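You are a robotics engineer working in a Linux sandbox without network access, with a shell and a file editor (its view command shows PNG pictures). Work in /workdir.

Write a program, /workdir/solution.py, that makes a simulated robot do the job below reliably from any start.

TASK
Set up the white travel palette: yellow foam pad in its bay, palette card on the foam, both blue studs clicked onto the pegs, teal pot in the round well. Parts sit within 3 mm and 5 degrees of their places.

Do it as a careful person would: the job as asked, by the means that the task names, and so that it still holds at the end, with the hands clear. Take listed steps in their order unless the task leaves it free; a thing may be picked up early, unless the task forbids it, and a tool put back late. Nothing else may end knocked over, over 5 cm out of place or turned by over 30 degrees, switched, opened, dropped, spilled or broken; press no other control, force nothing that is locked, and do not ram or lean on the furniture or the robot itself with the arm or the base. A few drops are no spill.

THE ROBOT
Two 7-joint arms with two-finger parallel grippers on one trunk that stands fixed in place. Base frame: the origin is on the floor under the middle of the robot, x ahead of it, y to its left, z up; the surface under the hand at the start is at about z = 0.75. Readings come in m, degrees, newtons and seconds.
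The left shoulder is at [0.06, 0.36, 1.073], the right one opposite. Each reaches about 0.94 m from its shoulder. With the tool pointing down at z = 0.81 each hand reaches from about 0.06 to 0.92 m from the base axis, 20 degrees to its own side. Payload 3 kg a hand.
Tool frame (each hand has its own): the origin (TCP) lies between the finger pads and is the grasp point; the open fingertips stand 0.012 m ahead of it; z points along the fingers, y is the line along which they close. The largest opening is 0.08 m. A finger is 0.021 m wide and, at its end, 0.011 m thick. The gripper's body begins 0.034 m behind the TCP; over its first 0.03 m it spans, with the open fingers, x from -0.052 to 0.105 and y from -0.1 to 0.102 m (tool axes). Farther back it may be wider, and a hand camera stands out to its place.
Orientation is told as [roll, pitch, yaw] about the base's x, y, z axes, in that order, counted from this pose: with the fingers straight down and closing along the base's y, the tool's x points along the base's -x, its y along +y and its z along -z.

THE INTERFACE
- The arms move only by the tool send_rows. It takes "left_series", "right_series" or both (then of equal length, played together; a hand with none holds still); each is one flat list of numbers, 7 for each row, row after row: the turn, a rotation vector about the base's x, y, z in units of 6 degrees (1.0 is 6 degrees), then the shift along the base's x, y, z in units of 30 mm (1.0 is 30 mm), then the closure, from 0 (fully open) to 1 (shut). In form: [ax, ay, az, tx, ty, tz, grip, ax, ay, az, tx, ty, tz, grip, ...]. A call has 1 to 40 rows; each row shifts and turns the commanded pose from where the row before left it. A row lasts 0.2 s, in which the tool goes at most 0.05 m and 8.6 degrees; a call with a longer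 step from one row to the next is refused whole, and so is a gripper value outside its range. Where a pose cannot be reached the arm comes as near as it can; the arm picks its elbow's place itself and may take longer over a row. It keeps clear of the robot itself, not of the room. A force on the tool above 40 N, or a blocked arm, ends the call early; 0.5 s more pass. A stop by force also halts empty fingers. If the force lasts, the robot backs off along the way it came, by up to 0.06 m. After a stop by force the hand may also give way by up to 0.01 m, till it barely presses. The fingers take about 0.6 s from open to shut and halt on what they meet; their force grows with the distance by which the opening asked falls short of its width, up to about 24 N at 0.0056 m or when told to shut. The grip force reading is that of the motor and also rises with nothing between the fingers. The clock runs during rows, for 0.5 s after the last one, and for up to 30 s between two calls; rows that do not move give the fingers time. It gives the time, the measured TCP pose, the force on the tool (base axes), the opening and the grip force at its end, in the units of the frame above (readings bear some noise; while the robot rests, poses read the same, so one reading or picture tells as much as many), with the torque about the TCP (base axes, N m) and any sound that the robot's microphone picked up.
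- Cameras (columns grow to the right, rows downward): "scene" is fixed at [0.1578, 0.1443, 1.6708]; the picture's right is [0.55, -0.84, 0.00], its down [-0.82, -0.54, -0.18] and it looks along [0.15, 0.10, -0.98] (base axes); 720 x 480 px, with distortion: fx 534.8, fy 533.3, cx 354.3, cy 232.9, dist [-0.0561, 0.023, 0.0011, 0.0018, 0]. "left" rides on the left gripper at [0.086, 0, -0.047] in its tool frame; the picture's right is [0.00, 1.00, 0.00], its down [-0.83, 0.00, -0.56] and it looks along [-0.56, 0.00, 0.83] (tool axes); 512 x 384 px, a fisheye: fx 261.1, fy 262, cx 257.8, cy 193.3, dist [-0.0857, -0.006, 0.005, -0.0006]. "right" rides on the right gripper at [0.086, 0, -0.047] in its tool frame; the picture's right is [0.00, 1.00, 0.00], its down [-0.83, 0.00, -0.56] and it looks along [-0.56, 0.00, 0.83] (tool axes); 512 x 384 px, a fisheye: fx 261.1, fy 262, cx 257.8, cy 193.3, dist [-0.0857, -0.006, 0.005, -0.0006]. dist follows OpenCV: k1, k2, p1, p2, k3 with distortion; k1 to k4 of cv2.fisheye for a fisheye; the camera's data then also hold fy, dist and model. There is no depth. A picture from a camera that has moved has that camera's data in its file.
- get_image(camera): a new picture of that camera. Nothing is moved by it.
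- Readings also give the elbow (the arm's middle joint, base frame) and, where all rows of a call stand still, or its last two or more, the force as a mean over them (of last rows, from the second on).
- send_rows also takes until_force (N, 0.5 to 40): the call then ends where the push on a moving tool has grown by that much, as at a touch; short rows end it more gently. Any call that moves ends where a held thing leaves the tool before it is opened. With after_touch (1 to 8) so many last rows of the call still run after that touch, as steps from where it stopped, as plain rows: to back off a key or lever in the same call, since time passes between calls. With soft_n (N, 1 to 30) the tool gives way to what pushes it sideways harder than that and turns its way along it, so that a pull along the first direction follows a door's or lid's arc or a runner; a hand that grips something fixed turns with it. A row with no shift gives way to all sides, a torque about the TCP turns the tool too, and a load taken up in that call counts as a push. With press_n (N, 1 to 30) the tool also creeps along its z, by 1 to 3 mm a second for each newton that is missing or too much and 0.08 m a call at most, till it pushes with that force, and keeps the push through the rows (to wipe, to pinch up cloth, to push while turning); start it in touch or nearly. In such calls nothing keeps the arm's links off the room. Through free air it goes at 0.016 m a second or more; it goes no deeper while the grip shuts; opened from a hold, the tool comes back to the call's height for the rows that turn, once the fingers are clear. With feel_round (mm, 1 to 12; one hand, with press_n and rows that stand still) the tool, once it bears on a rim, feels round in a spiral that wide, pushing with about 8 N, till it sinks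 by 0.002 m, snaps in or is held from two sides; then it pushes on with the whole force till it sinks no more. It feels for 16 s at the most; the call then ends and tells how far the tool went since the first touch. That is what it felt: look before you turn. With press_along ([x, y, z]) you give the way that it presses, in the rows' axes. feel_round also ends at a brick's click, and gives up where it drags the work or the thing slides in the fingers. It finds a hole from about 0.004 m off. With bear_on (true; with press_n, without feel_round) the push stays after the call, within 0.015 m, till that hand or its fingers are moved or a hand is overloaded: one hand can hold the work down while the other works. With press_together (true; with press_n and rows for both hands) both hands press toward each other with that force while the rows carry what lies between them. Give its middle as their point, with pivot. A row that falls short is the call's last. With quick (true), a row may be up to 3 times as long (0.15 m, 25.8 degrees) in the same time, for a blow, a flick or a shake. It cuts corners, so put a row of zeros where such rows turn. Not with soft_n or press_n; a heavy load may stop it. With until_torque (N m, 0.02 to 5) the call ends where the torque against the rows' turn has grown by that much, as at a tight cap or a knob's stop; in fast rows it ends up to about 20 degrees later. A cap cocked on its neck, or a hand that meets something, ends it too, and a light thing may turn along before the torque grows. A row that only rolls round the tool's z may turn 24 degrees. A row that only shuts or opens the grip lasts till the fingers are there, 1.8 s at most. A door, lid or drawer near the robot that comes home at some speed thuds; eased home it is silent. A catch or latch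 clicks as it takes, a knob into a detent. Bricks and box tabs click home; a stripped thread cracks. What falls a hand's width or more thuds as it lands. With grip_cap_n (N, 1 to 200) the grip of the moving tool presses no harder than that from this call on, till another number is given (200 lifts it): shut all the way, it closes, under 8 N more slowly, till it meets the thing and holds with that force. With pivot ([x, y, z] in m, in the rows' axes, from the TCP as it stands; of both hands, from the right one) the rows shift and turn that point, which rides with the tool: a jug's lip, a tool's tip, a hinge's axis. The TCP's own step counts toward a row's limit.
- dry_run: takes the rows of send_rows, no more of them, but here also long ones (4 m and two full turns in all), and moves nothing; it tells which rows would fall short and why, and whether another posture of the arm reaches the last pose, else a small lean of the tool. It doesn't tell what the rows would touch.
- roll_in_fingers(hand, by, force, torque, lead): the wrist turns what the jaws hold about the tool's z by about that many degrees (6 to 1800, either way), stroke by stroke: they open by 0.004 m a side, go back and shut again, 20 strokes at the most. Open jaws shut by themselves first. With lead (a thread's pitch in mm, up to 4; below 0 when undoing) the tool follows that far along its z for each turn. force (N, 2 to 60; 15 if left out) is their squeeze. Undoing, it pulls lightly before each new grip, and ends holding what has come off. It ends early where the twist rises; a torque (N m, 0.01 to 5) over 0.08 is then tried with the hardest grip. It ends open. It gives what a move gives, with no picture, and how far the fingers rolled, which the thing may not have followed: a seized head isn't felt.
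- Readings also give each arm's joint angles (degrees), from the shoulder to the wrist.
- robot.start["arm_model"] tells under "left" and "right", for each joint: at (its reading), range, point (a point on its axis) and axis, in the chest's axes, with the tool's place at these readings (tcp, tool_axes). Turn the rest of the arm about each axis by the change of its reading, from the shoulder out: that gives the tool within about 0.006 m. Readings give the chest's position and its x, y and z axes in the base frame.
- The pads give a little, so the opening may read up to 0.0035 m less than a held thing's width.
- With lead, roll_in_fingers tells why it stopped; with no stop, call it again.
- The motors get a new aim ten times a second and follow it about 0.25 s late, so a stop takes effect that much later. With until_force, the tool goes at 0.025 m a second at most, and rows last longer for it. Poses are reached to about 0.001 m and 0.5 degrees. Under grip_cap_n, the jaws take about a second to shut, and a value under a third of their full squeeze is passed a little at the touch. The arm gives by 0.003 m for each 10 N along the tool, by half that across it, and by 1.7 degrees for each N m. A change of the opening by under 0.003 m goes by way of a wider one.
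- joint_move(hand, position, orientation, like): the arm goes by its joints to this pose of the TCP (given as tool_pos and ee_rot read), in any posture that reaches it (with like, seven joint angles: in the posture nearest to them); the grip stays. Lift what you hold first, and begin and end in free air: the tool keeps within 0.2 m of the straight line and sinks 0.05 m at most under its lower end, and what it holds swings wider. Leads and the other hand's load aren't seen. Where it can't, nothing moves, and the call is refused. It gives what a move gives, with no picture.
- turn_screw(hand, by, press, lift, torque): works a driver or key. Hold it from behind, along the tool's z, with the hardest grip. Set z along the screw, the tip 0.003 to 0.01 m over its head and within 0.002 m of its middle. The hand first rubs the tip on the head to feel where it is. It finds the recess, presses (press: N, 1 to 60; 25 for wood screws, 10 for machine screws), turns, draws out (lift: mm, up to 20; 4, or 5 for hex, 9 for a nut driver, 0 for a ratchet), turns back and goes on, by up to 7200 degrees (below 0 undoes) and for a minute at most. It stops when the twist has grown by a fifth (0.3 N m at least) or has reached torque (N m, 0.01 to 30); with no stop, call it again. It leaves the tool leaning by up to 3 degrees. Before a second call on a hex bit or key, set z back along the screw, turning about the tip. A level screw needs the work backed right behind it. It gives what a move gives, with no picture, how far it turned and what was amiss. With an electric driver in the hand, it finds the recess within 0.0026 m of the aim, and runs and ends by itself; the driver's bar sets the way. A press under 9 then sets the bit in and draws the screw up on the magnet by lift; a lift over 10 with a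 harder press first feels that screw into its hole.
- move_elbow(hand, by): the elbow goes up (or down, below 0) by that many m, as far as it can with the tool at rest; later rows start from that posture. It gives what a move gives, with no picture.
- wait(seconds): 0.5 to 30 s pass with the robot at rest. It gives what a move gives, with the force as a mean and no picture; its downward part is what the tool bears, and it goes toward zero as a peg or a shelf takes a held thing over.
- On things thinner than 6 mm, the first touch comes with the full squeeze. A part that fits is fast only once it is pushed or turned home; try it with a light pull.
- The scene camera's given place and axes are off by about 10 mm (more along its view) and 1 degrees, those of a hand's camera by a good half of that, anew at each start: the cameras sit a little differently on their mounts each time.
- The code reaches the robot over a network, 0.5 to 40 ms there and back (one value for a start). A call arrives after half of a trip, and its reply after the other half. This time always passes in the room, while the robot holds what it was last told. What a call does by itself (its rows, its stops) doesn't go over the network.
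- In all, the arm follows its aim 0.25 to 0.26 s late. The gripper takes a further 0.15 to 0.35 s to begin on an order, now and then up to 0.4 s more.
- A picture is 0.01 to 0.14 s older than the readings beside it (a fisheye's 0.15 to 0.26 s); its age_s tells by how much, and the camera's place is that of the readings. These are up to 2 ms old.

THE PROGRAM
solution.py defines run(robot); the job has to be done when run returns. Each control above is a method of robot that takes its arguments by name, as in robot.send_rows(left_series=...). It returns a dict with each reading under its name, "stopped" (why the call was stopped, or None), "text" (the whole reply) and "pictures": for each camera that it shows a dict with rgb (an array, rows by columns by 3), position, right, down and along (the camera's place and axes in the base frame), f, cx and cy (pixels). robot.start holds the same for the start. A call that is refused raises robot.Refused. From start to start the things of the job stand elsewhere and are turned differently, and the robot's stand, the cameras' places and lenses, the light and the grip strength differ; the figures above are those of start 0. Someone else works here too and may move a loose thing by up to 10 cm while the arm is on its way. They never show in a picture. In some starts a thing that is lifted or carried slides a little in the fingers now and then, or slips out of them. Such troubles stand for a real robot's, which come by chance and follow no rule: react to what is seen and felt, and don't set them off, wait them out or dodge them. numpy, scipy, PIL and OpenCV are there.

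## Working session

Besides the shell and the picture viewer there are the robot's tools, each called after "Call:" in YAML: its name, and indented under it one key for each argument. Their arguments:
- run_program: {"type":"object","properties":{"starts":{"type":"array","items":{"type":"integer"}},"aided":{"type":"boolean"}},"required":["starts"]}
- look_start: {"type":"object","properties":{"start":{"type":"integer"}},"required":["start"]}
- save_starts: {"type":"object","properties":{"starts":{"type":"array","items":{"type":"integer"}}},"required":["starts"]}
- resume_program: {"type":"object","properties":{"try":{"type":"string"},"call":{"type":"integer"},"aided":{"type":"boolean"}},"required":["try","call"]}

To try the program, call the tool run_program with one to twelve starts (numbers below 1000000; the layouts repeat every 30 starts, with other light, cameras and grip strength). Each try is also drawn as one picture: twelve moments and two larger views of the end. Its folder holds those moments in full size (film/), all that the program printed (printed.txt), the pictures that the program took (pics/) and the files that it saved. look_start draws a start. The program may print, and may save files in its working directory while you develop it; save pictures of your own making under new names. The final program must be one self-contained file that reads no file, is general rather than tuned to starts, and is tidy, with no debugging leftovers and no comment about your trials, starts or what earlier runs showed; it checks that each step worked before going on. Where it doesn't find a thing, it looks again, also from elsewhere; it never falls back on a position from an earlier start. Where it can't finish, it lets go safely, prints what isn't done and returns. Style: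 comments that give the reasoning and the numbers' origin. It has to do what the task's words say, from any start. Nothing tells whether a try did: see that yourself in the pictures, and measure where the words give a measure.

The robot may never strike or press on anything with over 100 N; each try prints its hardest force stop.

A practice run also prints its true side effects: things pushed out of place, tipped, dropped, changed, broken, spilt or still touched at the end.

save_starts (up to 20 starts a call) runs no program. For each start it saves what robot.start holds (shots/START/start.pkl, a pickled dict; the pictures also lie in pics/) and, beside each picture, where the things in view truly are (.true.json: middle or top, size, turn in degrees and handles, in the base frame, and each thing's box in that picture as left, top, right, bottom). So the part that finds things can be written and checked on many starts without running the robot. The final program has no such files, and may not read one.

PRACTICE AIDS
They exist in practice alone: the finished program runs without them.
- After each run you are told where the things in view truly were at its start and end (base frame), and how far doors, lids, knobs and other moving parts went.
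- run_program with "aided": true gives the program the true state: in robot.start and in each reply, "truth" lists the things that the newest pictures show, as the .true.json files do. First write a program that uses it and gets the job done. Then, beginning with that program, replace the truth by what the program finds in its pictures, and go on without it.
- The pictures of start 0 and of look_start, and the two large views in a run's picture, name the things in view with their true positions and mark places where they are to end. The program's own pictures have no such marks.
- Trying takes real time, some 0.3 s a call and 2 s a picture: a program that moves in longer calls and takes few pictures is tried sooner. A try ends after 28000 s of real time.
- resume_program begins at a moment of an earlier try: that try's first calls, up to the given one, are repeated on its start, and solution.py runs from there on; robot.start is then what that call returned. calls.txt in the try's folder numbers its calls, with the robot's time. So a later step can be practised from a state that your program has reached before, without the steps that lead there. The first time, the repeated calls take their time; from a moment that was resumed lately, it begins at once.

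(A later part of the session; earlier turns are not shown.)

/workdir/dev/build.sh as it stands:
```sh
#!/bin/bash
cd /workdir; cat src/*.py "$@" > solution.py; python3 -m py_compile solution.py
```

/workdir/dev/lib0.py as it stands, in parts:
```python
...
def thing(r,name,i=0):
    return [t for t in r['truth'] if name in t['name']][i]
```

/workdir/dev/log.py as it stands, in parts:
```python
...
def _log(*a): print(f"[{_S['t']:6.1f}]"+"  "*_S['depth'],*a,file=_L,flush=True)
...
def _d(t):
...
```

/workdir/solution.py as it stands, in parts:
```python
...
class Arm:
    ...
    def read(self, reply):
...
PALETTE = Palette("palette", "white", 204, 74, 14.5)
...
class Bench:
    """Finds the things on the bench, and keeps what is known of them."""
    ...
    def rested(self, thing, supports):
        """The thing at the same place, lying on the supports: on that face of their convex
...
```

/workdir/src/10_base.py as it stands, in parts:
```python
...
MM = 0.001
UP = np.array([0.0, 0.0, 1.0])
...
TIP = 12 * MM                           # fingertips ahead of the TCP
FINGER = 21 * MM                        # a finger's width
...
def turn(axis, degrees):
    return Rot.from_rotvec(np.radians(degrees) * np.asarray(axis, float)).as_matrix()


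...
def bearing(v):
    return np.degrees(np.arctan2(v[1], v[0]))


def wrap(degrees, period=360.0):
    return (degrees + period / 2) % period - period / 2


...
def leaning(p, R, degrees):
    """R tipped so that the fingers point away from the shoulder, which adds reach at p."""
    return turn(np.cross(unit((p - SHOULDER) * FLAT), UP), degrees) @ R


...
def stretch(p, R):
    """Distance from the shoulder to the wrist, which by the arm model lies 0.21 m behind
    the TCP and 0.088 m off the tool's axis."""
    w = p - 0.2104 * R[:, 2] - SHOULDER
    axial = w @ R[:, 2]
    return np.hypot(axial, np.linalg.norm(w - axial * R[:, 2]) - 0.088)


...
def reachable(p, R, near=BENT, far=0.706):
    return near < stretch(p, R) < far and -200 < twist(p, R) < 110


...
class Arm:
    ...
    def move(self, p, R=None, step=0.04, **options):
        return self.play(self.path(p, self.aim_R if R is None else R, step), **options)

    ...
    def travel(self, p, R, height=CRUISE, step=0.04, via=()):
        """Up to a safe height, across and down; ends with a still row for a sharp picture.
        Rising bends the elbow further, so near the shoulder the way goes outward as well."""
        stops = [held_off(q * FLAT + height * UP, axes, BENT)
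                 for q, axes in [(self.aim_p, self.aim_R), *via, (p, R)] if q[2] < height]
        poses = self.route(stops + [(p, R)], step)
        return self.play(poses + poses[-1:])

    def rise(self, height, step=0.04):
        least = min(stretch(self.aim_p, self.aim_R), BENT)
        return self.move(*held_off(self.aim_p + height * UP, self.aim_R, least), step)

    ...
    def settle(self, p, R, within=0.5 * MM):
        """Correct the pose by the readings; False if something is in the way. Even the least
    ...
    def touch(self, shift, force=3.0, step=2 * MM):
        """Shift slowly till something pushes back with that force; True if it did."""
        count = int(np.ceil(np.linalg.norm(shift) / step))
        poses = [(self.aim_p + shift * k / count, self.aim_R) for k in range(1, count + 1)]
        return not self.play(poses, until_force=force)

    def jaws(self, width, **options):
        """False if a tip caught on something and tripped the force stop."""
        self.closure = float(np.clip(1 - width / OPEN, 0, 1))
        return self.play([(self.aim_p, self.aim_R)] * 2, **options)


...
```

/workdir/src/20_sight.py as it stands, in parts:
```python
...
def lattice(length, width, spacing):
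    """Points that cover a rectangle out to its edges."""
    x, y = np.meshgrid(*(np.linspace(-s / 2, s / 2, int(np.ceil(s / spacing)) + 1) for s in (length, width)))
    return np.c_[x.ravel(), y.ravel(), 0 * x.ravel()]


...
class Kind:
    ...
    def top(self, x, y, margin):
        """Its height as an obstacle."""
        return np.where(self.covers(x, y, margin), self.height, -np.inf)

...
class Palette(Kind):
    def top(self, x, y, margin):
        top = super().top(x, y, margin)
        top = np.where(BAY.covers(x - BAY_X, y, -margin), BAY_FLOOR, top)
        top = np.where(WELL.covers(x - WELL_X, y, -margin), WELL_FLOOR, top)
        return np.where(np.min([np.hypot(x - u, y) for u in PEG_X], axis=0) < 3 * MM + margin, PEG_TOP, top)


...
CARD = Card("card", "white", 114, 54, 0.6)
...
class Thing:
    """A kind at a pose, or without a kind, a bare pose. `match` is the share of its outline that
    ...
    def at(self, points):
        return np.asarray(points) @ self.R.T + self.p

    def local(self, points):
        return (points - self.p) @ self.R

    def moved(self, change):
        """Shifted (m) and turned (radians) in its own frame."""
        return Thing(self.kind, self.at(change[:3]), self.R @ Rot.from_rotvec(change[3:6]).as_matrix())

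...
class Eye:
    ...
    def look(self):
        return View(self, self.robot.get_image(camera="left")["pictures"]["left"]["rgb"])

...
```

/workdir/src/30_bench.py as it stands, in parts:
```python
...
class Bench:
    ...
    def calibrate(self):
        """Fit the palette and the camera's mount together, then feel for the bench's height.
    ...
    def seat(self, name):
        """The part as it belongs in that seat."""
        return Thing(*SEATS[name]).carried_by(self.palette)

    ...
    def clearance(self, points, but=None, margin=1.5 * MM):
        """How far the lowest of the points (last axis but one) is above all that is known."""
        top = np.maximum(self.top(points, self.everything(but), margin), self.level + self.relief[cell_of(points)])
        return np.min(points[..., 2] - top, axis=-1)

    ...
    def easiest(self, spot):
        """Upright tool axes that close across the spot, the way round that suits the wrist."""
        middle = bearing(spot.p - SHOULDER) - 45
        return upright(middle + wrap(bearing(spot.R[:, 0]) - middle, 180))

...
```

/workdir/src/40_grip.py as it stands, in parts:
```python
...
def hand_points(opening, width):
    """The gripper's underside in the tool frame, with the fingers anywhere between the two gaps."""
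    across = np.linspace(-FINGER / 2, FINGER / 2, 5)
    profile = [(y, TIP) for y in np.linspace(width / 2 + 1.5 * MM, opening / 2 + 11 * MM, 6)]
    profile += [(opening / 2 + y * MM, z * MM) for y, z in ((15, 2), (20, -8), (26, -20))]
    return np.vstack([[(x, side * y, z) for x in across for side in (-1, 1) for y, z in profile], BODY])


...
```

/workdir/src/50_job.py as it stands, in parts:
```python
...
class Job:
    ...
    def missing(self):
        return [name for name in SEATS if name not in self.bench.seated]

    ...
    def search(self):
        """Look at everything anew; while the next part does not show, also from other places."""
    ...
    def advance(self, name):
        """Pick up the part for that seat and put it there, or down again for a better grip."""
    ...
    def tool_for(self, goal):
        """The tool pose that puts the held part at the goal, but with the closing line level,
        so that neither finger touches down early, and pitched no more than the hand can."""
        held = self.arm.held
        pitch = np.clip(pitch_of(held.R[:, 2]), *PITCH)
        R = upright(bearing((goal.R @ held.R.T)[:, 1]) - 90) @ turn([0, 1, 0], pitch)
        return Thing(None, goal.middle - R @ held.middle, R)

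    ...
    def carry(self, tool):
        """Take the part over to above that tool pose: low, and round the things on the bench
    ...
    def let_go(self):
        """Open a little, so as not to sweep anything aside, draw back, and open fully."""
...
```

```bash
cd /workdir && cat dev/log.py; echo ------; cat dev/d1.py; echo ------; cat dev/d2.py; echo -----; cat dev/drops.txt; echo ----
```

```text
# ======== dev logging ========
import pickle as _pk, time as _tm, traceback as _tb
np.set_printoptions(suppress=True,linewidth=200,precision=2)
_L=open('log.txt','w'); _S=dict(views=[],truth=[],t=0,depth=0,tag='')
def _log(*a): print(f"[{_S['t']:6.1f}]"+"  "*_S['depth'],*a,file=_L,flush=True)
_NM={'palette':'travel palette','foam pad':'yellow foam pad','card':'palette card','stud':'blue press stud','pot':'teal water pot','pad rest':'pad rest','lid':'palette lid','cutting mat':'work mat'}
def _d(t):
    if t is None or isinstance(t,(bool,np.bool_,str)): return str(t)
    if isinstance(t,(tuple,list)): return '('+', '.join(_d(a) for a in t)+')'
    if isinstance(t,Kind): return t.name
    if not isinstance(t,Thing):
        try: return str(np.round(t*1000,1)) if np.ndim(t)<2 else ''
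        except Exception: return '?'
    if t.kind is None: return f"tool{(t.p*1000).round(1)} yaw {yaw_and_lean(t.p,t.R)[0]:.0f} lean {slope(t.R[:,2]):.1f} st {stretch(t.p,t.R):.3f}"
    s=f"{t.kind.name}{(t.p*1000).round(1)} y{bearing(t.R[:,0]):.1f} p{np.degrees(np.arcsin(t.R[2,0])):.1f} r{np.degrees(np.arcsin(t.R[2,1])):.1f}{' FLIPPED' if t.tilt>90 else ''} m{t.match:.2f}"
    c=[a for a in _S['truth'] if a['name']==_NM.get(t.kind.name)]
    if c:
        a=min(c,key=lambda a:np.linalg.norm(t.middle-a['centre'])); s+=f" ERR{((t.middle-a['centre'])*1000).round(1)} {0 if t.kind.is_round else wrap(bearing(t.R[:,0])-a['yaw'],90):.1f}"
    return s
def _wrap(cls,name,after=None,quiet=False):
    f=getattr(cls,name) if cls else globals()[name]
    def g(*a,**k):
        if not quiet: _log(name,*[_d(x) for x in a if not isinstance(x,(Job,Bench,Arm,list,View))])
        _S['depth']+=1; old=_S['tag']; _S['tag']=name
        try: r=f(*a,**k)
        except Exception as e:
            if not hasattr(e,'told'): e.told=1; _log('!!',type(e).__name__,'in',name,e)
            raise
        finally: _S['depth']-=1; _S['tag']=old
        if after: after(r,*a)
        elif r is not None: _log(name,'->',_d(r))
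        return r
    if cls: setattr(cls,name,g)
    else: globals()[name]=g
_read=Arm.read
def _rd(self,reply):
    _read(self,reply); self.force=np.array(reply["left_force"]); _S['t']=reply.get('time_s',0)
    if 'out of reach' in reply['text']: _log('SHORT',[l for l in reply['text'].split('\n') if 'out of reach' in l][0][60:170],(self.p*1000).round(1),'st',round(stretch(self.p,self.R),3),reply['left_joint angles'])
    if reply['stopped'] or reply.get('heard'): _log('*',str(reply['stopped'])[:70],reply.get('heard',''),(self.p*1000).round(1),reply["left_force"],'w',round(self.width*1000,1))
Arm.read=_rd
def _look(self):
    r=self.robot.get_image(camera='left'); v=View(self,r['pictures']['left']['rgb']); _S['truth']=r.get('truth',[])
    _S['views'].append(dict(tag=_S['tag'],pic=r['pictures']['left'],p=self.arm.p,R=self.arm.R,width=self.arm.width,held=self.arm.held and (self.arm.held.kind.name,self.arm.held.p,self.arm.held.R),truth=_S['truth'],mount=(self.mount.p,self.mount.R),cast=self.cast))
    if _S['tag']!='views': _log('picture',len(_S['views'])-1)
    return v
Eye.look=_look
_fit=fit
def fit(*a,**k):
    r=_fit(*a,**k)
    if _S['tag'] in ('inspect','pick','place','measure','calibrate','orient_palette','drag') and (r.match>.15 or _S['tag']!='inspect'): _log('fit',_d(r))
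    return r
_wrap(Bench,'views',lambda r,*a:_log('pictures',len(_S['views'])-len(r),'..',len(_S['views'])-1),True)
_wrap(Bench,'calibrate',lambda r,b:_log('level',round(b.level*1000,2),'mount',b.eye.mount.p*1000,'cast',b.eye.cast))
_wrap(Bench,'survey',lambda r,b,*a:[_log('  ',_d(t)) for t in b.things])
_wrap(Bench,'inspect',lambda r,b:_log('seated',[k[:14] for k in b.seated]))
for n in ('find_bleached_foam','find_palette','close_up','orient_palette','feel','palette_stays'): _wrap(Bench,n)
_wrap(Job,'measure',lambda r,j,*a:_log('held',(j.arm.held.p*1000).round(1),np.degrees(np.arcsin(j.arm.held.R[:2,2])).round(1),'w',round(j.arm.width*1000,1)),True)
_wrap(Arm,'settle',lambda r,a,p,R,*x:_log('settle',r,(a.p*1000).round(1),((a.p-p)*1000).round(1),Rot.from_matrix(a.R@R.T).as_rotvec(degrees=True)),True)
_wrap(Arm,'jaws',lambda r,a,w,*x:_log('jaws',round(w*1000,1),'->',round(a.width*1000,1),'at',(a.p*1000).round(1),a.force),True)
for n in [n for n in vars(Job) if not n.startswith('_') and n not in ('tool','missing','check_hold','look','measure','tool_for','underside','best_way','work','loose_parts')]: _wrap(Job,n)
_wrap(None,'choose_grip'); _wrap(None,'choose_drag')
_re=Arm.reset_elbow
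def _relb(s):
    if abs(s.swing)>60: _log('ELBOW',s.swing)
    _re(s)
Arm.reset_elbow=_relb
_trv=Arm.travel
def _travel(s,p,R,height=CRUISE,step=.04,via=()):
    if _S['tag']=='carry': _log('height',round(height*1000),'via',[(q[:2]*1000).round() for q,_ in via])
    return _trv(s,p,R,height,step,via)
Arm.travel=_travel
# checkpoints for resume_program
import os as _os, json as _js
_adv=Job.advance
def _enc(t): return None if t is None else (t.kind.name if t.kind else None,t.p,t.R,t.match)
_K={k.name:k for k in (PALETTE,FOAM,CARD,STUD,POT,REST,LID,MAT)}
def _dec(e): return None if e is None else Thing(_K.get(e[0]),e[1],e[2],e[3])
def _advance(self,name):
    b=self.bench; n=_S['calls']; _S.setdefault('names',[]).append(name)
    if _S['names'].count(name)>_S.get('most',8): raise Stuck('dev guard')
    _log('=== checkpoint call',n)
    return _adv(self,name)
Job.advance=_advance
_S['calls']=0
class _Count:
    def __init__(s,r): s.__dict__['r']=r
    def __getattr__(s,k):
        v=getattr(s.r,k)
        if k in('start','Refused'): return v
        def f(*a,**kw):
            _S['calls']+=1; return v(*a,**kw)
        return f
_run=run
def run(robot):
    t0=_tm.time(); robot=_Count(robot)
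    try: (globals().get('experiment') or _run)(robot)
    except BaseException:
        _tb.print_exc(file=_L); _L.flush(); print(_tb.format_exc()[-300:])
    finally:
        _pk.dump(dict(views=_S['views']),open('data.pkl','wb')); print('pictures',len(_S['views']),'robot s',_S['t'],'real s',round(_tm.time()-t0))
------


# ======== dev: deliberate drops to practise the recovery ========
_DROPS = eval(open('/workdir/dev/drops.txt').read())
def experiment(robot):
    key = round(robot.start['left_tool_pos'][0]*1e4) + round(robot.start['left_tool_pos'][1]*1e4)
    rng = np.random.default_rng(key + _DROPS.get('seed', 0))
    left = dict(_DROPS['n'])
    hover = Job.hover; _S['most'] = _DROPS.get('most', 9)
    def dropping(self, seat):
        k = seat.kind.name
        if left.get(k, 0) > 0:
            left[k] -= 1
            size = _DROPS['size'][k]
            d = rng.uniform(-1, 1, 3) * size[:3]
            if len(size) > 3: d[1] = np.sign(d[1]) * (size[3] + abs(d[1]))
            where = seat.moved([0, 0, 0, 0, 0, np.radians(d[2])]); where.p = where.p + self.bench.palette.R @ [d[0]*MM, d[1]*MM, 0]
            self.carry(self.tool_for(where))
            _log('DROP', k, d.round(0))
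            self.arm.jaws(seat.kind.width + 0.02)
            self.arm.held = None
            self.arm.move(self.arm.aim_p * FLAT + CRUISE * UP)
            self.eye.look()
            a = [a for a in _S['truth'] if a['name'] == _NM[k]]
            if a:
                a = min(a, key=lambda a: np.linalg.norm(np.array(a['centre']) - where.p))
                _log('LANDED', k, (self.bench.palette.local(np.array(a['centre']))*1000).round(0), 'tilt', a['tilt'], a['foot_top_z'])
            else: _log('LANDED out of view')
            raise Lost
        return hover(self, seat)
    Job.hover = dropping
    missing = Job.missing
    Job.missing = lambda s: [n for n in missing(s) if not any(k in n for k in _DROPS.get('skip', ()))]
    _run(robot)
------

# experiment: lay the sheets down a little off their seats, several times, to practise the recovery
_rng=np.random.default_rng(); _left={FOAM:1,CARD:4}
_lay=Job.lay_in
def _lay_off(self,tool):
    k=self.arm.held.kind
    if _left[k]:
        _left[k]-=1; d=_rng.uniform(3,12 if _left[k]%2 else 6)*MM*along(_rng.uniform(0,360)); a=_rng.normal(0,3.5)
        _log('#### OFFSET',k.name,(d@self.bench.palette.R*1000).round(1),round(a,1)); _S['names']=[]
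        goal=Thing(None,tool.p+d,turn(UP,a)@tool.R)
        tips=goal.at(hand_points(k.width,k.width))[:,2].min(); z=max(self.bench.level+.0145+.0115-tips,0) if k is CARD else .012
        self.arm.move(goal.p+z*UP,goal.R,step=.01); return True
    return _lay(self,tool)
Job.lay_in=_lay_off
_miss=Job.missing
Job.missing=lambda s:[n for n in _miss(s) if 'stud' not in n and 'pot' not in n]
-----
dict(seed=1,most=8,skip=('foam','inner'),n={'stud':2,'pot':2},size={'stud':(12,4,0,37),'pot':(20,8,0,35)})
----
```

```bash
cd /workdir && ls runs/031_start308; grep -nE "OFFSET|!!|close_up ->|choose_drag|choose_grip ->|left the tool|drag" runs/031_start308/log.txt | cut -c1-200 | tail -50
```

```text
calls.txt
film.png
log.txt
printed.txt
solution.py
32:[  73.5]   close_up -> foam pad[811.4 372.3 758.6] y95.1 p0.5 r-16.7 m1.00 ERR[-0.5  0.2  0.5] 0.1
34:[  73.5]   choose_grip -> (tool[809.2 372.  768.1] yaw -85 lean 7.7 st 0.643, 67.0)
64:[ 122.1]   close_up -> foam pad[669.8   3.8 750.2] y30.3 p0.0 r-0.0 m1.00 ERR[-0.2 -0.2  0.2] 0.3
66:[ 122.1]   choose_grip -> (tool[669.8   3.8 763.7] yaw -150 lean 0.0 st 0.626, 67.0)
92:[ 148.1]       #### OFFSET foam pad [3.2 4.7 0. ] 2.8
106:[ 173.7]   close_up -> foam pad[627.5 186.4 764.7] y94.4 p0.0 r-0.0 m0.73 ERR[ 0.5  0.4 -0.3] 0.4
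108:[ 173.7]   choose_grip -> (tool[627.5 186.4 778.2] yaw -86 lean 0.0 st 0.512, 67.0)
154:[ 241.2]   close_up -> card[735.4 142.  750.2] y61.0 p0.0 r0.0 m1.00 ERR[-0.6  0.   0.5] 0.0
156:[ 241.2]   choose_grip -> (tool[735.4 142.  762.2] yaw -119 lean 0.0 st 0.630, 66.0)
186:[ 271.2]       * stopped in row 5 (left hand): the held thing left the tool; the comman  [682.9 174.3 797.8] [-0.2, 1.0, -1.3] w 44.3
187:[ 271.2]       !! Lost in carry 
208:[ 318.5]   close_up -> card[664.3 174.6 762.3] y91.7 p-0.0 r26.2 m1.00 ERR[-0.6 -0.4  0.5] -0.3
210:[ 318.5]   drag card[664.3 174.6 762.3] y91.7 p-0.0 r26.2 m1.00 ERR[-0.6 -0.4  0.5] -0.3
211:[ 318.5]     choose_drag card[664.3 174.6 762.3] y91.7 p-0.0 r26.2 m1.00 ERR[-0.6 -0.4  0.5] -0.3
212:[ 318.5]     choose_drag -> (tool[664.6 174.6 774.8] yaw 2 lean 0.0 st 0.551, [25.  0.  0.])
215:[ 360.3]   !! Lost in advance 
235:[ 407.4]   close_up -> card[671.2 174.5 760. ] y91.8 p0.0 r21.1 m1.00 ERR[-0.7  0.5  0.3] -0.2
237:[ 407.4]   drag card[671.2 174.5 760. ] y91.8 p0.0 r21.1 m1.00 ERR[-0.7  0.5  0.3] -0.2
238:[ 407.4]     choose_drag card[671.2 174.5 760. ] y91.8 p0.0 r21.1 m1.00 ERR[-0.7  0.5  0.3] -0.2
239:[ 407.4]     choose_drag -> (tool[671.4 174.5 772.6] yaw 2 lean 0.0 st 0.558, [25.  0.  0.])
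242:[ 452.8]   !! Lost in advance 
262:[ 505.3]   close_up -> card[672.9 174.7 759.7] y91.9 p0.0 r20.2 m1.00 ERR[-0.  -0.3 -0.1] -0.1
264:[ 505.3]   drag card[672.9 174.7 759.7] y91.9 p0.0 r20.2 m1.00 ERR[-0.  -0.3 -0.1] -0.1
265:[ 505.3]     choose_drag card[672.9 174.7 759.7] y91.9 p0.0 r20.2 m1.00 ERR[-0.  -0.3 -0.1] -0.1
266:[ 505.3]     choose_drag -> (tool[673.1 174.7 772.2] yaw 2 lean 0.0 st 0.560, [25.  0.  0.])
269:[ 551.8]   !! Lost in advance 
289:[ 596.9]   close_up -> card[674.3 174.4 759.3] y91.8 p-0.0 r19.5 m1.00 ERR[-0.6 -0.6 -0.4] -0.2
291:[ 596.9]   drag card[674.3 174.4 759.3] y91.8 p-0.0 r19.5 m1.00 ERR[-0.6 -0.6 -0.4] -0.2
292:[ 596.9]     choose_drag card[674.3 174.4 759.3] y91.8 p-0.0 r19.5 m1.00 ERR[-0.6 -0.6 -0.4] -0.2
293:[ 596.9]     choose_drag -> (tool[674.5 174.4 771.9] yaw 2 lean 0.0 st 0.561, [25.  0.  0.])
296:[ 643.5]   !! Lost in advance 
317:[ 699.7]   close_up -> card[675.6 174.7 759.1] y91.7 p-0.0 r18.9 m1.00 ERR[-0.3 -0.3  0.4] -0.3
319:[ 699.7]   drag card[675.6 174.7 759.1] y91.7 p-0.0 r18.9 m1.00 ERR[-0.3 -0.3  0.4] -0.3
320:[ 699.7]     choose_drag card[675.6 174.7 759.1] y91.7 p-0.0 r18.9 m1.00 ERR[-0.3 -0.3  0.4] -0.3
321:[ 699.7]     choose_drag -> (tool[675.8 174.7 771.7] yaw 2 lean 0.0 st 0.562, [25.  0.  0.])
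324:[ 745.8]   !! Lost in advance 
344:[ 792.1]   close_up -> card[677.4 174.3 758.8] y91.8 p-0.0 r18.2 m1.00 ERR[-0.5 -0.7  0.1] -0.2
346:[ 792.1]   drag card[677.4 174.3 758.8] y91.8 p-0.0 r18.2 m1.00 ERR[-0.5 -0.7  0.1] -0.2
347:[ 792.1]     choose_drag card[677.4 174.3 758.8] y91.8 p-0.0 r18.2 m1.00 ERR[-0.5 -0.7  0.1] -0.2
348:[ 792.1]     choose_drag -> (tool[677.6 174.3 771.3] yaw 2 lean 0.0 st 0.564, [25.  0.  0.])
351:[ 838.6]   !! Lost in advance 
371:[ 886.9]   close_up -> card[679.1 174.6 758.3] y91.7 p-0.0 r17.5 m1.00 ERR[-0.8 -0.4 -0.4] -0.3
373:[ 886.9]   drag card[679.1 174.6 758.3] y91.7 p-0.0 r17.5 m1.00 ERR[-0.8 -0.4 -0.4] -0.3
374:[ 886.9]     choose_drag card[679.1 174.6 758.3] y91.7 p-0.0 r17.5 m1.00 ERR[-0.8 -0.4 -0.4] -0.3
375:[ 886.9]     choose_drag -> (tool[679.3 174.6 770.9] yaw 2 lean 0.0 st 0.566, [25.  0.  0.])
378:[ 933.6]   !! Lost in advance 
```

```bash
cd /workdir && sed -n 215,498p src/20_sight.py
```

```text
        """The reverse of `inside`."""
        return Thing(self.kind, frame.at(self.p), frame.R @ self.R, self.match)

    def top(self, points, margin=0.0):
        """The height of its top over or under the points; -inf beside it."""
        if self.kind.is_round and self.tilt > 25:           # tumbled: the drum that encloses it
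            reach = np.hypot(self.kind.width, self.kind.height) / 2
            rise = (self.kind.height * abs(self.R[2, 2]) + self.kind.width * np.hypot(*self.R[2, :2])) / 2
            over = np.linalg.norm((points - self.middle) * FLAT, axis=-1) < reach + margin
            return np.where(over, self.middle[2] + rise, -np.inf)
        local = self.local(points)
        rise = (self.kind.height - local[..., 2]) / max(self.R[2, 2], 0.3)
        x, y, _ = np.moveaxis(local + rise[..., None] * self.R[2], -1, 0)
        return points[..., 2] + rise + self.kind.top(x, y, margin) - self.kind.height

    def hides(self, eye, points):
        return self.kind.hides(self.local(eye), self.local(points))

    @property
    def tilt(self):
        return np.degrees(np.arccos(np.clip(self.R[2, 2], -1, 1)))

    @property
    def middle(self):
        return self.at(UP * self.kind.height / 2)


# ---------------------------------------------------------------- pictures

class Eye:
    """The hand camera: its lens, and its mount in the tool frame."""

    def __init__(self, robot, arm):
        self.robot, self.arm = robot, arm
        picture = robot.start["pictures"]["left"]
        self.focal = np.array([picture["f"], picture["fy"]])
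        self.centre = np.array([picture["cx"], picture["cy"]])
        self.lens = np.r_[picture["dist"][::-1], 1.0]
        axes = Rot.from_matrix(np.array([picture[k] for k in ("right", "down", "along")]).T).as_matrix()
        self.mount = Thing(None, (picture["position"] - arm.p) @ arm.R, arm.R.T @ axes)
        self.cast = np.zeros(2)     # log green/red and green/blue of the bare bench

    def look(self):
        return View(self, self.robot.get_image(camera="left")["pictures"]["left"]["rgb"])

    def balance(self, views, bare):
        """Take the colour cast from points on the bench."""
        pixels = [view.project(bare) for view in views]
        r, g, b = np.log(np.vstack([sample(view.rgb, px[None])[0, view.shows(bare, px)]
                                    for view, px in zip(views, pixels)]) + 8).T
        self.cast = np.median([g - r, g - b], axis=1)


class View:
    """A picture with the tool pose that it was taken from."""

    def __init__(self, eye, rgb):
        self.eye, self.rgb = eye, rgb.astype(np.float32)
        self.tool, self.opening = Thing(None, eye.arm.p, eye.arm.R), eye.arm.width
        self.load = eye.arm.held and eye.arm.held.carried_by(self.tool)
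        self.layers, self.grids = {}, {}

    @property
    def place(self):
        return self.tool.at(self.eye.mount.p)

    def project(self, points, mount=None):
        c = (mount or self.eye.mount).local(self.tool.local(points))
        r = np.hypot(c[..., 0], c[..., 1]) + 1e-12
        angle = np.minimum(np.arctan2(r, c[..., 2]), 1.5)
        bent = angle * np.polyval(self.eye.lens, angle ** 2)
        return c[..., :2] * (bent / r)[..., None] * self.eye.focal + self.eye.centre

    def shows(self, points, pixels):
        """Whether points lie in the lens's circle and are not behind the fingers or their load."""
        off_axis = np.linalg.norm((pixels - self.eye.centre) / self.eye.focal, axis=-1)
        ray = self.tool.local(points) - self.eye.mount.p
        share = (self.eye.mount.p[0] - FINGER / 2) / np.maximum(-ray[..., 0], 1e-6)
        _, y, z = np.moveaxis(self.eye.mount.p + share[..., None] * ray, -1, 0)
        between = (abs(y) < self.opening / 2 - 0.5 * MM) & (z > -20 * MM)
        shown = (off_axis < 0.95) & (pixels[..., 1] > 4) & ((share > 1) | (z > TIP + 2 * MM) | between)
        return shown & ~self.load.hides(self.place, points) if self.load else shown

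    def grid(self, height):
        """The pixels of the grid's cells at that height, and which of them are well in view."""
        if height not in self.grids:
            points = GRID + height * UP
            pixels = self.project(points)
            self.grids[height] = pixels, self.shows(points, pixels) & (unit(self.place - points)[..., 2] > 0.45)
        return self.grids[height]

    def layer(self, colour):
        """How surely each pixel has that colour."""
        if colour not in self.layers:
            logs = np.log(cv2.GaussianBlur(self.rgb, (0, 0), 2 if colour in ("olive", "bare") else 0.8) + 8)
            self.layers[colour] = np.float32(colour_share(colour, *logs.transpose(2, 0, 1), self.eye.cast))
        return self.layers[colour]


def ramp(x, zero, one):
    return np.clip((x - zero) / (one - zero), 0, 1)


def colour_share(colour, r, g, b, cast):
    """Colours from the logarithms of the channels, whose differences hold in shadow too.

    Measured (green, yellow) against the bench: stud (0.8, -0.33), pot (0.75, 0),
    cutting mat (0.57, 0.14), lid (0.08, 0), wood (-0.06, 0.21), foam (0, 0.65)."""
    green, yellow = g - r - cast[0], g - b - cast[1]
    if colour == "white":
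        return np.minimum(np.minimum(r, g), b) / 0.8
    if colour in ("light", "dark"):
        return g / (0.8 if colour == "light" else -0.8)
    if colour == "yellow":
        # Glare clips the foam, which undoes the cast; this mix is blind to warm light and wood.
        return ramp(g - b + 1.5 * np.minimum(g - r, 0), 0.08, 0.3) * ramp(g - r, 0.25, 0.12)
    if colour == "not yellow":
        return (b - g) / 0.25
    if colour == "blue":
        return ramp(green, 0.08, 0.35) * ramp(-yellow - 0.15 * green, 0, 0.08)
    if colour == "teal":
        return ramp(green, 0.1, 0.35) * ramp(abs(yellow + 0.05 * green) - 0.12 * green, 0.05, 0)
    if colour == "wood":
        return ramp(yellow, 0.05, 0.15) * ramp(yellow + 2 * green, 0.4, 0.25)
    if colour == "bare":
        return ramp(abs(yellow + 1.5 * green), 0.12, 0.06) * ramp(yellow, 0.15, 0.07)
    if colour == "olive":
        return ramp(yellow + 1.5 * green, 0.03, 0.1) * ramp(np.hypot(green, yellow), 0.3, 0.2)
    return ramp(green, 0.2, 0.35) * ramp(yellow, -0.1, 0)


def sample(image, pixels):
    maps = np.float32(pixels).reshape(len(pixels), -1, 2)
    values = cv2.remap(image, maps, None, cv2.INTER_LINEAR, borderMode=cv2.BORDER_REPLICATE)
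    return values.reshape(pixels.shape[:-1] + image.shape[2:])


def find_edges(thing, view, reach, others):
    """Search `reach` pixels to either side of the thing's outline for the step in its colour.

    Gives the outline's points, the pixels found for them, the outward directions there, and
    how many points were in sight."""
    found, in_sight = [], 0
    spacing = max(reach / 12, 0.25)
    offsets = np.arange(-reach - 12 * spacing, reach + 12.1 * spacing, spacing)
    for colours, points, normals, *course in thing.kind.edges(thing.local(view.place)):
        if len(points) == 0:
            continue
        pixels, ahead, beyond = (view.project(thing.at(points + 1e-4 * step))
                                 for step in (0, course[0] if course else np.cross(UP, normals), normals))
        tangent = unit(ahead - pixels)
        outward = tangent[:, ::-1] * [1, -1]
        zoom = np.sum(outward * (beyond - pixels), axis=1)[:, None] / 1e-4
        outward *= np.sign(zoom)
        searched = thing.at(points[:, None] + normals[:, None] * (offsets / (abs(zoom) + 1))[..., None])
        free = np.ones(searched.shape[:2], bool)
        for other in others:
            free &= ~other.hides(view.place, searched)
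        lines = (pixels[:, None, None] + outward[:, None, None] * offsets[:, None, None]
                 + tangent[:, None, None] * [[-1], [0], [1]])
        profiles = np.array([sample(view.layer(c), lines).mean(axis=2) for c in colours[:1 if reach > 6 else 2]])
        span = 6 if reach <= 3 else 3
        strength = fall = np.max(np.roll(profiles, span, axis=2) - np.roll(profiles, -span, axis=2), axis=0)
        if reach <= 3:
            # At the last, the raw channels place the edge: blur leaves their steepest point where it is.
            rise = gaussian_filter1d(sample(view.rgb, lines).mean(axis=2), 3, axis=1, order=1)
            strength = np.linalg.norm(rise, axis=2) * ramp(fall, 0.1, 0.25)
        best = 12 + np.argmax((strength * free * np.exp(-0.2 * (offsets / reach) ** 2))[:, 12:-12], axis=1)
        seen = view.shows(thing.at(points), pixels) & free[:, len(offsets) // 2]
        good = seen & (fall[np.arange(len(best)), best] > 0.25) & (abs(offsets[best]) < reach - spacing / 2)
        burnt_out = sample(view.rgb, lines[:, 6:-6, 1]).min(axis=(1, 2)) > 225
        in_sight += np.sum(good | (seen & ~burnt_out))
        found.append((points[good], (pixels + outward * offsets[best, None])[good], outward[good]))
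    return (*map(np.concatenate, zip(*found)), in_sight)


def fit(thing, views, freedom, reaches=(20, 12, 6, 3, 3), others=(), mount_freedom=(0,) * 6):
    """Move the thing till its outline lies on the edges in all the views.

    A freedom is the likely size of a change (3 shifts in mm, 3 turns in degrees, in the
    thing's own frame); 0 holds that one fixed. `others` are things that may hide it.
    The camera's mount can be fitted along with it."""
    eye = views[0].eye
    to_si = np.repeat([MM, np.radians(1)], 3)
    scale = np.r_[freedom * to_si, mount_freedom * to_si, 0.4]  # last: pixels by which edges bloom
    free = np.flatnonzero(scale)
    start, mount, x = thing, eye.mount, np.zeros(len(free))

    def unpack(x):
        change = np.zeros(13)
        change[free] = x * scale[free]
        return start.moved(change), mount.moved(change[6:]), change[12]

    def misses(x):
        thing, mount, bloom = unpack(x)
        return np.concatenate([np.sum((view.project(thing.at(points), mount) - pixels) * outward, axis=1) + bloom
                               for view, (points, pixels, outward, _) in zip(views, edges)])

    for reach in reaches:
        edges = [find_edges(thing, view, reach, others) for view in views]
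        for noise in reach * np.array([0.8, 0.4, 0.2, 0.15]):
            # Gauss-Newton, with Cauchy weights against the edges of other things.
            miss = misses(x)
            slopes = np.array([misses(x + step) - miss for step in np.eye(len(x)) * 1e-4]) * 1e4
            weighted = slopes / (noise ** 2 + miss ** 2)
            x = x - np.linalg.solve(weighted @ slopes.T + np.eye(len(x)), weighted @ miss + x)
        thing, eye.mount, _ = unpack(x)
    # A thing that is mostly out of sight does not count as seen.
    hits, in_sight = np.sum(abs(misses(x)) < 1.2), sum(e[3] for e in edges)
    thing.match = hits / max(in_sight, 0.6 * len(thing.kind.outline[0]))
    thing.evidence = hits - (in_sight - hits) / 3
    return thing


def fit_tumbled(guess, views, others):
    """Fit a round part whatever way it lies, from a first guess at each of 13 directions of its
    axis. The outline is the same either way up, so its opening has to tell the ends apart."""
    kind = TUMBLED_POT if guess.kind is POT else guess.kind
    attitudes = [turn(along(yaw), tilt) for tilt, span in ((0, 1), (45, 360), (90, 180)) for yaw in range(0, span, 45)]
    guesses = [Thing(kind, guess.middle - R[:, 2] * kind.height / 2, R) for R in attitudes]
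    fits = [fit(t, views, (8, 8, 8, 25, 25, 0), (16, 8, 4, 3), others) for t in guesses]
    fits += [fit(t.upside_down(), views, (2, 2, 2, 5, 5, 0), (4, 3), others) for t in fits]
    best = max(fits, key=lambda t: t.evidence)
    return Thing(guess.kind, best.p, best.R, best.match)


# All that the arm can reach, from above.
CELL = 2.5 * MM
GRID = np.stack(np.meshgrid(np.arange(0.1, 1.2, CELL), np.arange(-0.4, 0.9, CELL), 0.0, indexing="ij"), -1)[:, :, 0]


def cell_of(points):
    """The index of the points' cells in the grid."""
    index = np.clip(np.round((points - GRID[0, 0])[..., :2] / CELL), 0, np.array(GRID.shape[:2]) - 1)
    return tuple(np.moveaxis(index.astype(int), -1, 0))


def grown(mask, distance):
    """A mask of the grid, widened all round by that distance, or shrunk if that is negative."""
    size = 2 * round(abs(distance) / CELL) + 1
    disc = cv2.getStructuringElement(cv2.MORPH_ELLIPSE, (size, size))
    return (cv2.dilate if distance > 0 else cv2.erode)(np.uint8(mask), disc) > 0


def plan(views, colour, height):
    """The colour's share in each cell of the grid at that height; NaN where fewer than two
    views show it. The median over the views removes glare and what stands at another height.
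    Glare may bleach the foam in most views, so for yellow the best one counts; there, the
    cream card reaches 0.2."""
    stack = []
    for view in views:
        pixels, seen = view.grid(height)
        share = sample(view.layer(colour), pixels)
        if colour == "white":
            # Exposure varies, so white means much lighter than the bench within 6 cm.
            lit = np.where(seen, cv2.blur(share, (3, 3)), np.float32(99))
            share = ramp(share - cv2.morphologyEx(lit, cv2.MORPH_OPEN, np.ones((49, 49))), 0.3, 0.8)
        stack.append(np.where(seen, share, np.nan))
    count = np.sum(~np.isnan(stack), axis=0)
    median = np.take_along_axis(np.sort(stack, axis=0), np.where(count > 2, count // 2, 0)[None], 0)[0]
    share = ramp(np.fmax.reduce(stack), 0.3, 0.7) if colour == "yellow" else median
    return np.where(count >= min(2, len(views)), share, np.nan)


def candidates(kind, shares, bench):
    """Poses, best first, at which the kind's footprint has its colour and the surround has not."""
    stride, surround = (2, 0.03) if kind.width > 0.1 else (1, 0.012)
    shares, cell = np.float32(np.nan_to_num(shares - 0.5))[::stride, ::stride], CELL * stride
    reach = np.ceil((np.hypot(kind.length, kind.width) / 2 + 1.5 * surround) / cell)
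    x, y = np.mgrid[-reach:reach + 1, -reach:reach + 1] * cell
    best, best_yaw = np.zeros_like(shares), np.zeros_like(shares)
    for yaw in [0] if kind.is_round else np.arange(0, 180, 0.8 / kind.length):
        c, s, _ = along(yaw)
        inside = kind.covers(c * x + s * y, c * y - s * x)
        ring = kind.covers(c * x + s * y, c * y - s * x, surround) & ~inside
        score = cv2.filter2D(shares, -1, np.float32(inside / inside.sum() - ring / ring.sum()))
        best_yaw[score > best] = yaw
        best = np.maximum(best, score)
    things = []
    while len(things) < 4 and best.max() > 0.28:
        peak = np.unravel_index(best.argmax(), best.shape)
        things.append(Thing(kind, GRID[::stride, ::stride][peak] + bench * UP, turn(UP, best_yaw[peak]), best[peak]))
        cv2.circle(best, (int(peak[1]), int(peak[0])), int(0.7 * kind.width / cell), 0, -1)
    return things
```

```bash
cd /workdir && cp -r src dev/src_031 && cat > dev/d3.py <<'EOF'

# experiment: lay the card leaning on the palette's side, and try two ways to free it
_rng=np.random.default_rng(); _left=[4]; _way=['down']
def _true(job,name='palette card'):
    c=[a for a in _S['truth'] if a['name']==name]; p=[a for a in _S['truth'] if a['name']=='travel palette']
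    if not c: return 'not in view'
    a=c[0]
    return f"{(job.bench.palette.local(np.array(a['centre']))*1000).round(1)} tilt {a['tilt']} yaw {wrap(a['yaw']-bearing(job.bench.palette.R[:,0]),180):.0f} palette moved {((np.array(p[0]['centre'])-job.bench.palette.p)[:2]*1000).round(1) if p else '?'}"
_hover=Job.hover
def _lean(self,seat):
    if seat.kind is CARD and _left[0]:
        _left[0]-=1; _S['names']=[]; _way[0]=('down','up')[_left[0]%2]
        for _ in range(60):
            d=np.array([_rng.uniform(-60,60),_rng.choice([-1,1])*(37+_rng.uniform(2,20)),0]); a=_rng.normal(0,8)
            where=seat.moved([0,0,0,0,0,np.radians(a)]); where.p=self.bench.palette.at(d*MM+UP*.0165)
            others=[t for t in self.bench.things]
            if self.bench.top(where.at(lattice(.12,.07,.005)),others).max()<self.bench.level+.001 and reachable(self.tool_for(where).p,self.tool_for(where).R): break
        tool=self.tool_for(where); self.carry(tool); self.arm.touch(tool.p+.002*UP-self.arm.p)
        self.arm.jaws(.07); self.arm.held=None; self.arm.rise(.05); self.eye.look()
        _log('#### LAID',d.round(0),round(a),_true(self)); raise Lost
    return _hover(self,seat)
Job.hover=_lean
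def reaching(p,R):
    leans=[leaning(p,R,lean) for lean in (0,10,20,30)]
    return next((R for R in leans if stretch(p-0.05*R[:,2],R)<0.68),leans[-1])
def choose_push(bench,thing,sign):
    frame=Thing(None,thing.p,turn(UP,bearing(sign*thing.R[:,2])))
    R=reaching(thing.p,bench.easiest(frame)); hand=(hand_points(.02,.02)-TIP*UP)@R.T
    back=FINGER/2+4*MM-frame.local(thing.at(lattice(thing.kind.length,thing.kind.width,.05)))[:,0].min()
    if sign>0: stroke=(back-FINGER/2+2*MM)*frame.R[:,0]
    else: stroke=(4*MM+max(14.5*MM/np.tan(np.radians(thing.tilt))-19*MM,8*MM))*frame.R[:,0]; stroke*=min(1,.04/np.linalg.norm(stroke))
    def start(aside):
        p=frame.at([-back,aside,0]); way=np.vstack([p+s*stroke+hand for s in np.linspace(0,1,9)])
        return p-bench.clearance(way,thing)*UP
    p=min(map(start,(0,.015,-.015,.03,-.03)),key=lambda p:round(p[2],3))
    return Thing(None,p-TIP*R[:,2],R),stroke
_drag=Job.drag
def _push(self,thing):
    arm=self.arm; sign=1 if _way[0]=='down' else -1
    if thing.tilt>8:
        start,stroke=choose_push(self.bench,thing,sign)
        edge=thing.at(lattice(thing.kind.length,thing.kind.width,.05))[:,2].max()-(start.p[2]-TIP)
        _log('#### PUSH',_way[0],_d(start),_d(stroke),'edge over tips',round(edge*1000,1),_d(thing))
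        arm.jaws(.02)
        if arm.travel(start.at(-.025*UP),start.R):
            if sign>0:
                arm.touch(start.p+.7*MM*UP-arm.p); arm.settle(start.p+.7*MM*UP,start.R,.5*MM); hit=arm.touch(stroke,4)
            else:
                arm.touch(start.p-3*MM*UP-arm.p,step=1.5*MM); hit=arm.touch(stroke,8)
            z=arm.p[2]-start.p[2]; arm.move(arm.aim_p-stroke*.2+.002*UP); arm.rise(.05); self.eye.look()
            _log('#### AFTER',_way[0],'hit',hit,'z',round(z*1000,1),_true(self))
    else:
        _drag(self,thing); arm.rise(.05); self.eye.look(); _log('#### AFTER drag',_true(self))
Job.drag=_push
_pick=Job.pick
def _pk2(self,thing,*a):
    try: _pick(self,thing,*a)
    except Lost: _log('#### pick FAILED',_d(thing)); raise
    _log('#### picked',_d(thing))
Job.pick=_pk2
_miss=Job.missing
Job.missing=lambda s:[n for n in _miss(s) if 'stud' not in n and 'pot' not in n]
_work=Job.work
def _w(self):
    self.bench.calibrate()
    for _ in range(22):
        try: self.advance(self.missing()[0])
        except Lost:
            self.let_go(); self.search()
        if not self.missing(): return
Job.work=_w
EOF
sed -i 's/^_run=run$/_run=run/' dev/log.py; dev/build.sh dev/d3.py dev/log.py && N=120 timeout 500 python3 dev/smoke.py 031_start324 | tail -5; cat dev/smoke.py | head -40
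```

```text
    if s.n>int(os.environ.get('N',400)): raise SystemExit('enough')
                                         ^^^^^^^^^^^^^^^^^^^^^^^^^^
SystemExit: enough

pictures 63 robot s 243.5999999999947 real s 20
# kinematic stand-in: replays the recorded picture nearest in pose. Only to catch Python errors.
import sys,pickle,os,numpy as np
from scipy.spatial.transform import Rotation as Rot
run_=sys.argv[1] if len(sys.argv)>1 else '019_start93'
os.makedirs('/tmp/smoke',exist_ok=True); os.chdir('/tmp/smoke')
D=pickle.load(open(f'/workdir/runs/{run_}/data.pkl','rb'))['views']
DOWN=np.diag([-1.,1,-1])
class Fake:
    class Refused(Exception): pass
    def __init__(s):
        s.p,s.R,s.w,s.t,s.i,s.n=D[0]['p'].copy(),D[0]['R'].copy(),.08,0,0,0
        s.start=dict(s.reply(),pictures={'left':D[0]['pic']},right_tool_pos=np.array([.48,.06,1.04]))
    def reply(s,stopped=None,heard=''):
        return {'left_tool_pos':s.p.tolist(),'left_ee_rot':Rot.from_matrix(s.R@DOWN).as_euler('xyz',degrees=True).tolist(),'left_grip_width':s.w,'left_force':[0,0,0],'left_joint angles':[0]*7,'stopped':stopped,'text':'','time_s':s.t,'heard':heard}
    def send_rows(s,left_series=None,right_series=None,**o):
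        s.n+=1
        if s.n>int(os.environ.get('N',400)): raise SystemExit('enough')
        if left_series is None: return s.reply()
        rows=np.reshape(left_series,(-1,7)); assert len(rows)<=40
        for r in rows:
            if np.linalg.norm(r[3:6])*.03>.05 or np.linalg.norm(r[:3])*6>8.6 or not 0<=r[6]<=1: raise s.Refused(str(r))
            s.t+=.2; s.p=s.p+r[3:6]*.03; s.R=Rot.from_rotvec(r[:3]*6,degrees=True).as_matrix()@s.R; s.w=(1-r[6])*.08
            if r[6]==1:
                h=next((v['width'] for v in D[s.i:] if v['held']),.053); s.w=h
            if s.p[2]<.7621: s.p[2]=.7621; return s.reply('touch')
        return s.reply()
    def get_image(s,camera):
        k=min(range(len(D)),key=lambda k:np.linalg.norm(D[k]['p']-s.p)+.1*np.linalg.norm(D[k]['R']-s.R)+2e-4*abs(k-s.i-1)); s.i=k
        return dict(s.reply(),pictures={'left':D[k]['pic']},truth=D[k]['truth'])
G={}; exec(compile(open('/workdir/solution.py').read(),'solution.py','exec'),G)
# use the recorded pose with each picture
_V=G['View'].__init__
def vi(self,eye,rgb):
    _V(self,eye,rgb); k=F.i; self.tool=G['Thing'](None,D[k]['p'],D[k]['R']); self.load=eye.arm.held and eye.arm.held.carried_by(self.tool)
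G['View'].__init__=vi
F=Fake(); G['run'](F)
```

```bash
cd /workdir && cat > /tmp/t1.py <<'EOF'
import os; os.chdir('/tmp')
G={}; exec(compile(open('/workdir/solution.py').read(),'s','exec'),G); globals().update(G)
b=Bench(None,None); b.palette=Thing(PALETTE,[.622,.19,.75],turn(UP,92))
for d in (3,10,20):
    c=b.rested(Thing(CARD,[.622+.037+d*MM,.175,.76],turn(UP,92)),[b.palette]); b.things=[c]
    for s in (1,-1):
        t,st=choose_push(b,c,s); print(d,round(c.tilt),s,_d(t),st.round(3))
EOF
python3 /tmp/t1.py
```

```text
3 26 1 tool[623.2 173.6 776.5] yaw 2 lean 0.0 st 0.513 [0.03 0.   0.  ]
3 26 -1 tool[700.8 176.4 762. ] yaw 2 lean 0.0 st 0.587 [-0.01 -0.    0.  ]
10 21 1 tool[629.3 173.6 776.5] yaw 2 lean 0.0 st 0.518 [0.03 0.   0.  ]
10 21 -1 tool[708.7 176.4 762. ] yaw 2 lean 0.0 st 0.595 [-0.02 -0.    0.  ]
20 17 1 tool[638.7 173.6 776.5] yaw 2 lean 0.0 st 0.527 [0.03 0.   0.  ]
20 17 -1 tool[719.3 176.4 762. ] yaw 2 lean 0.0 st 0.605 [-0.03 -0.    0.  ]
```

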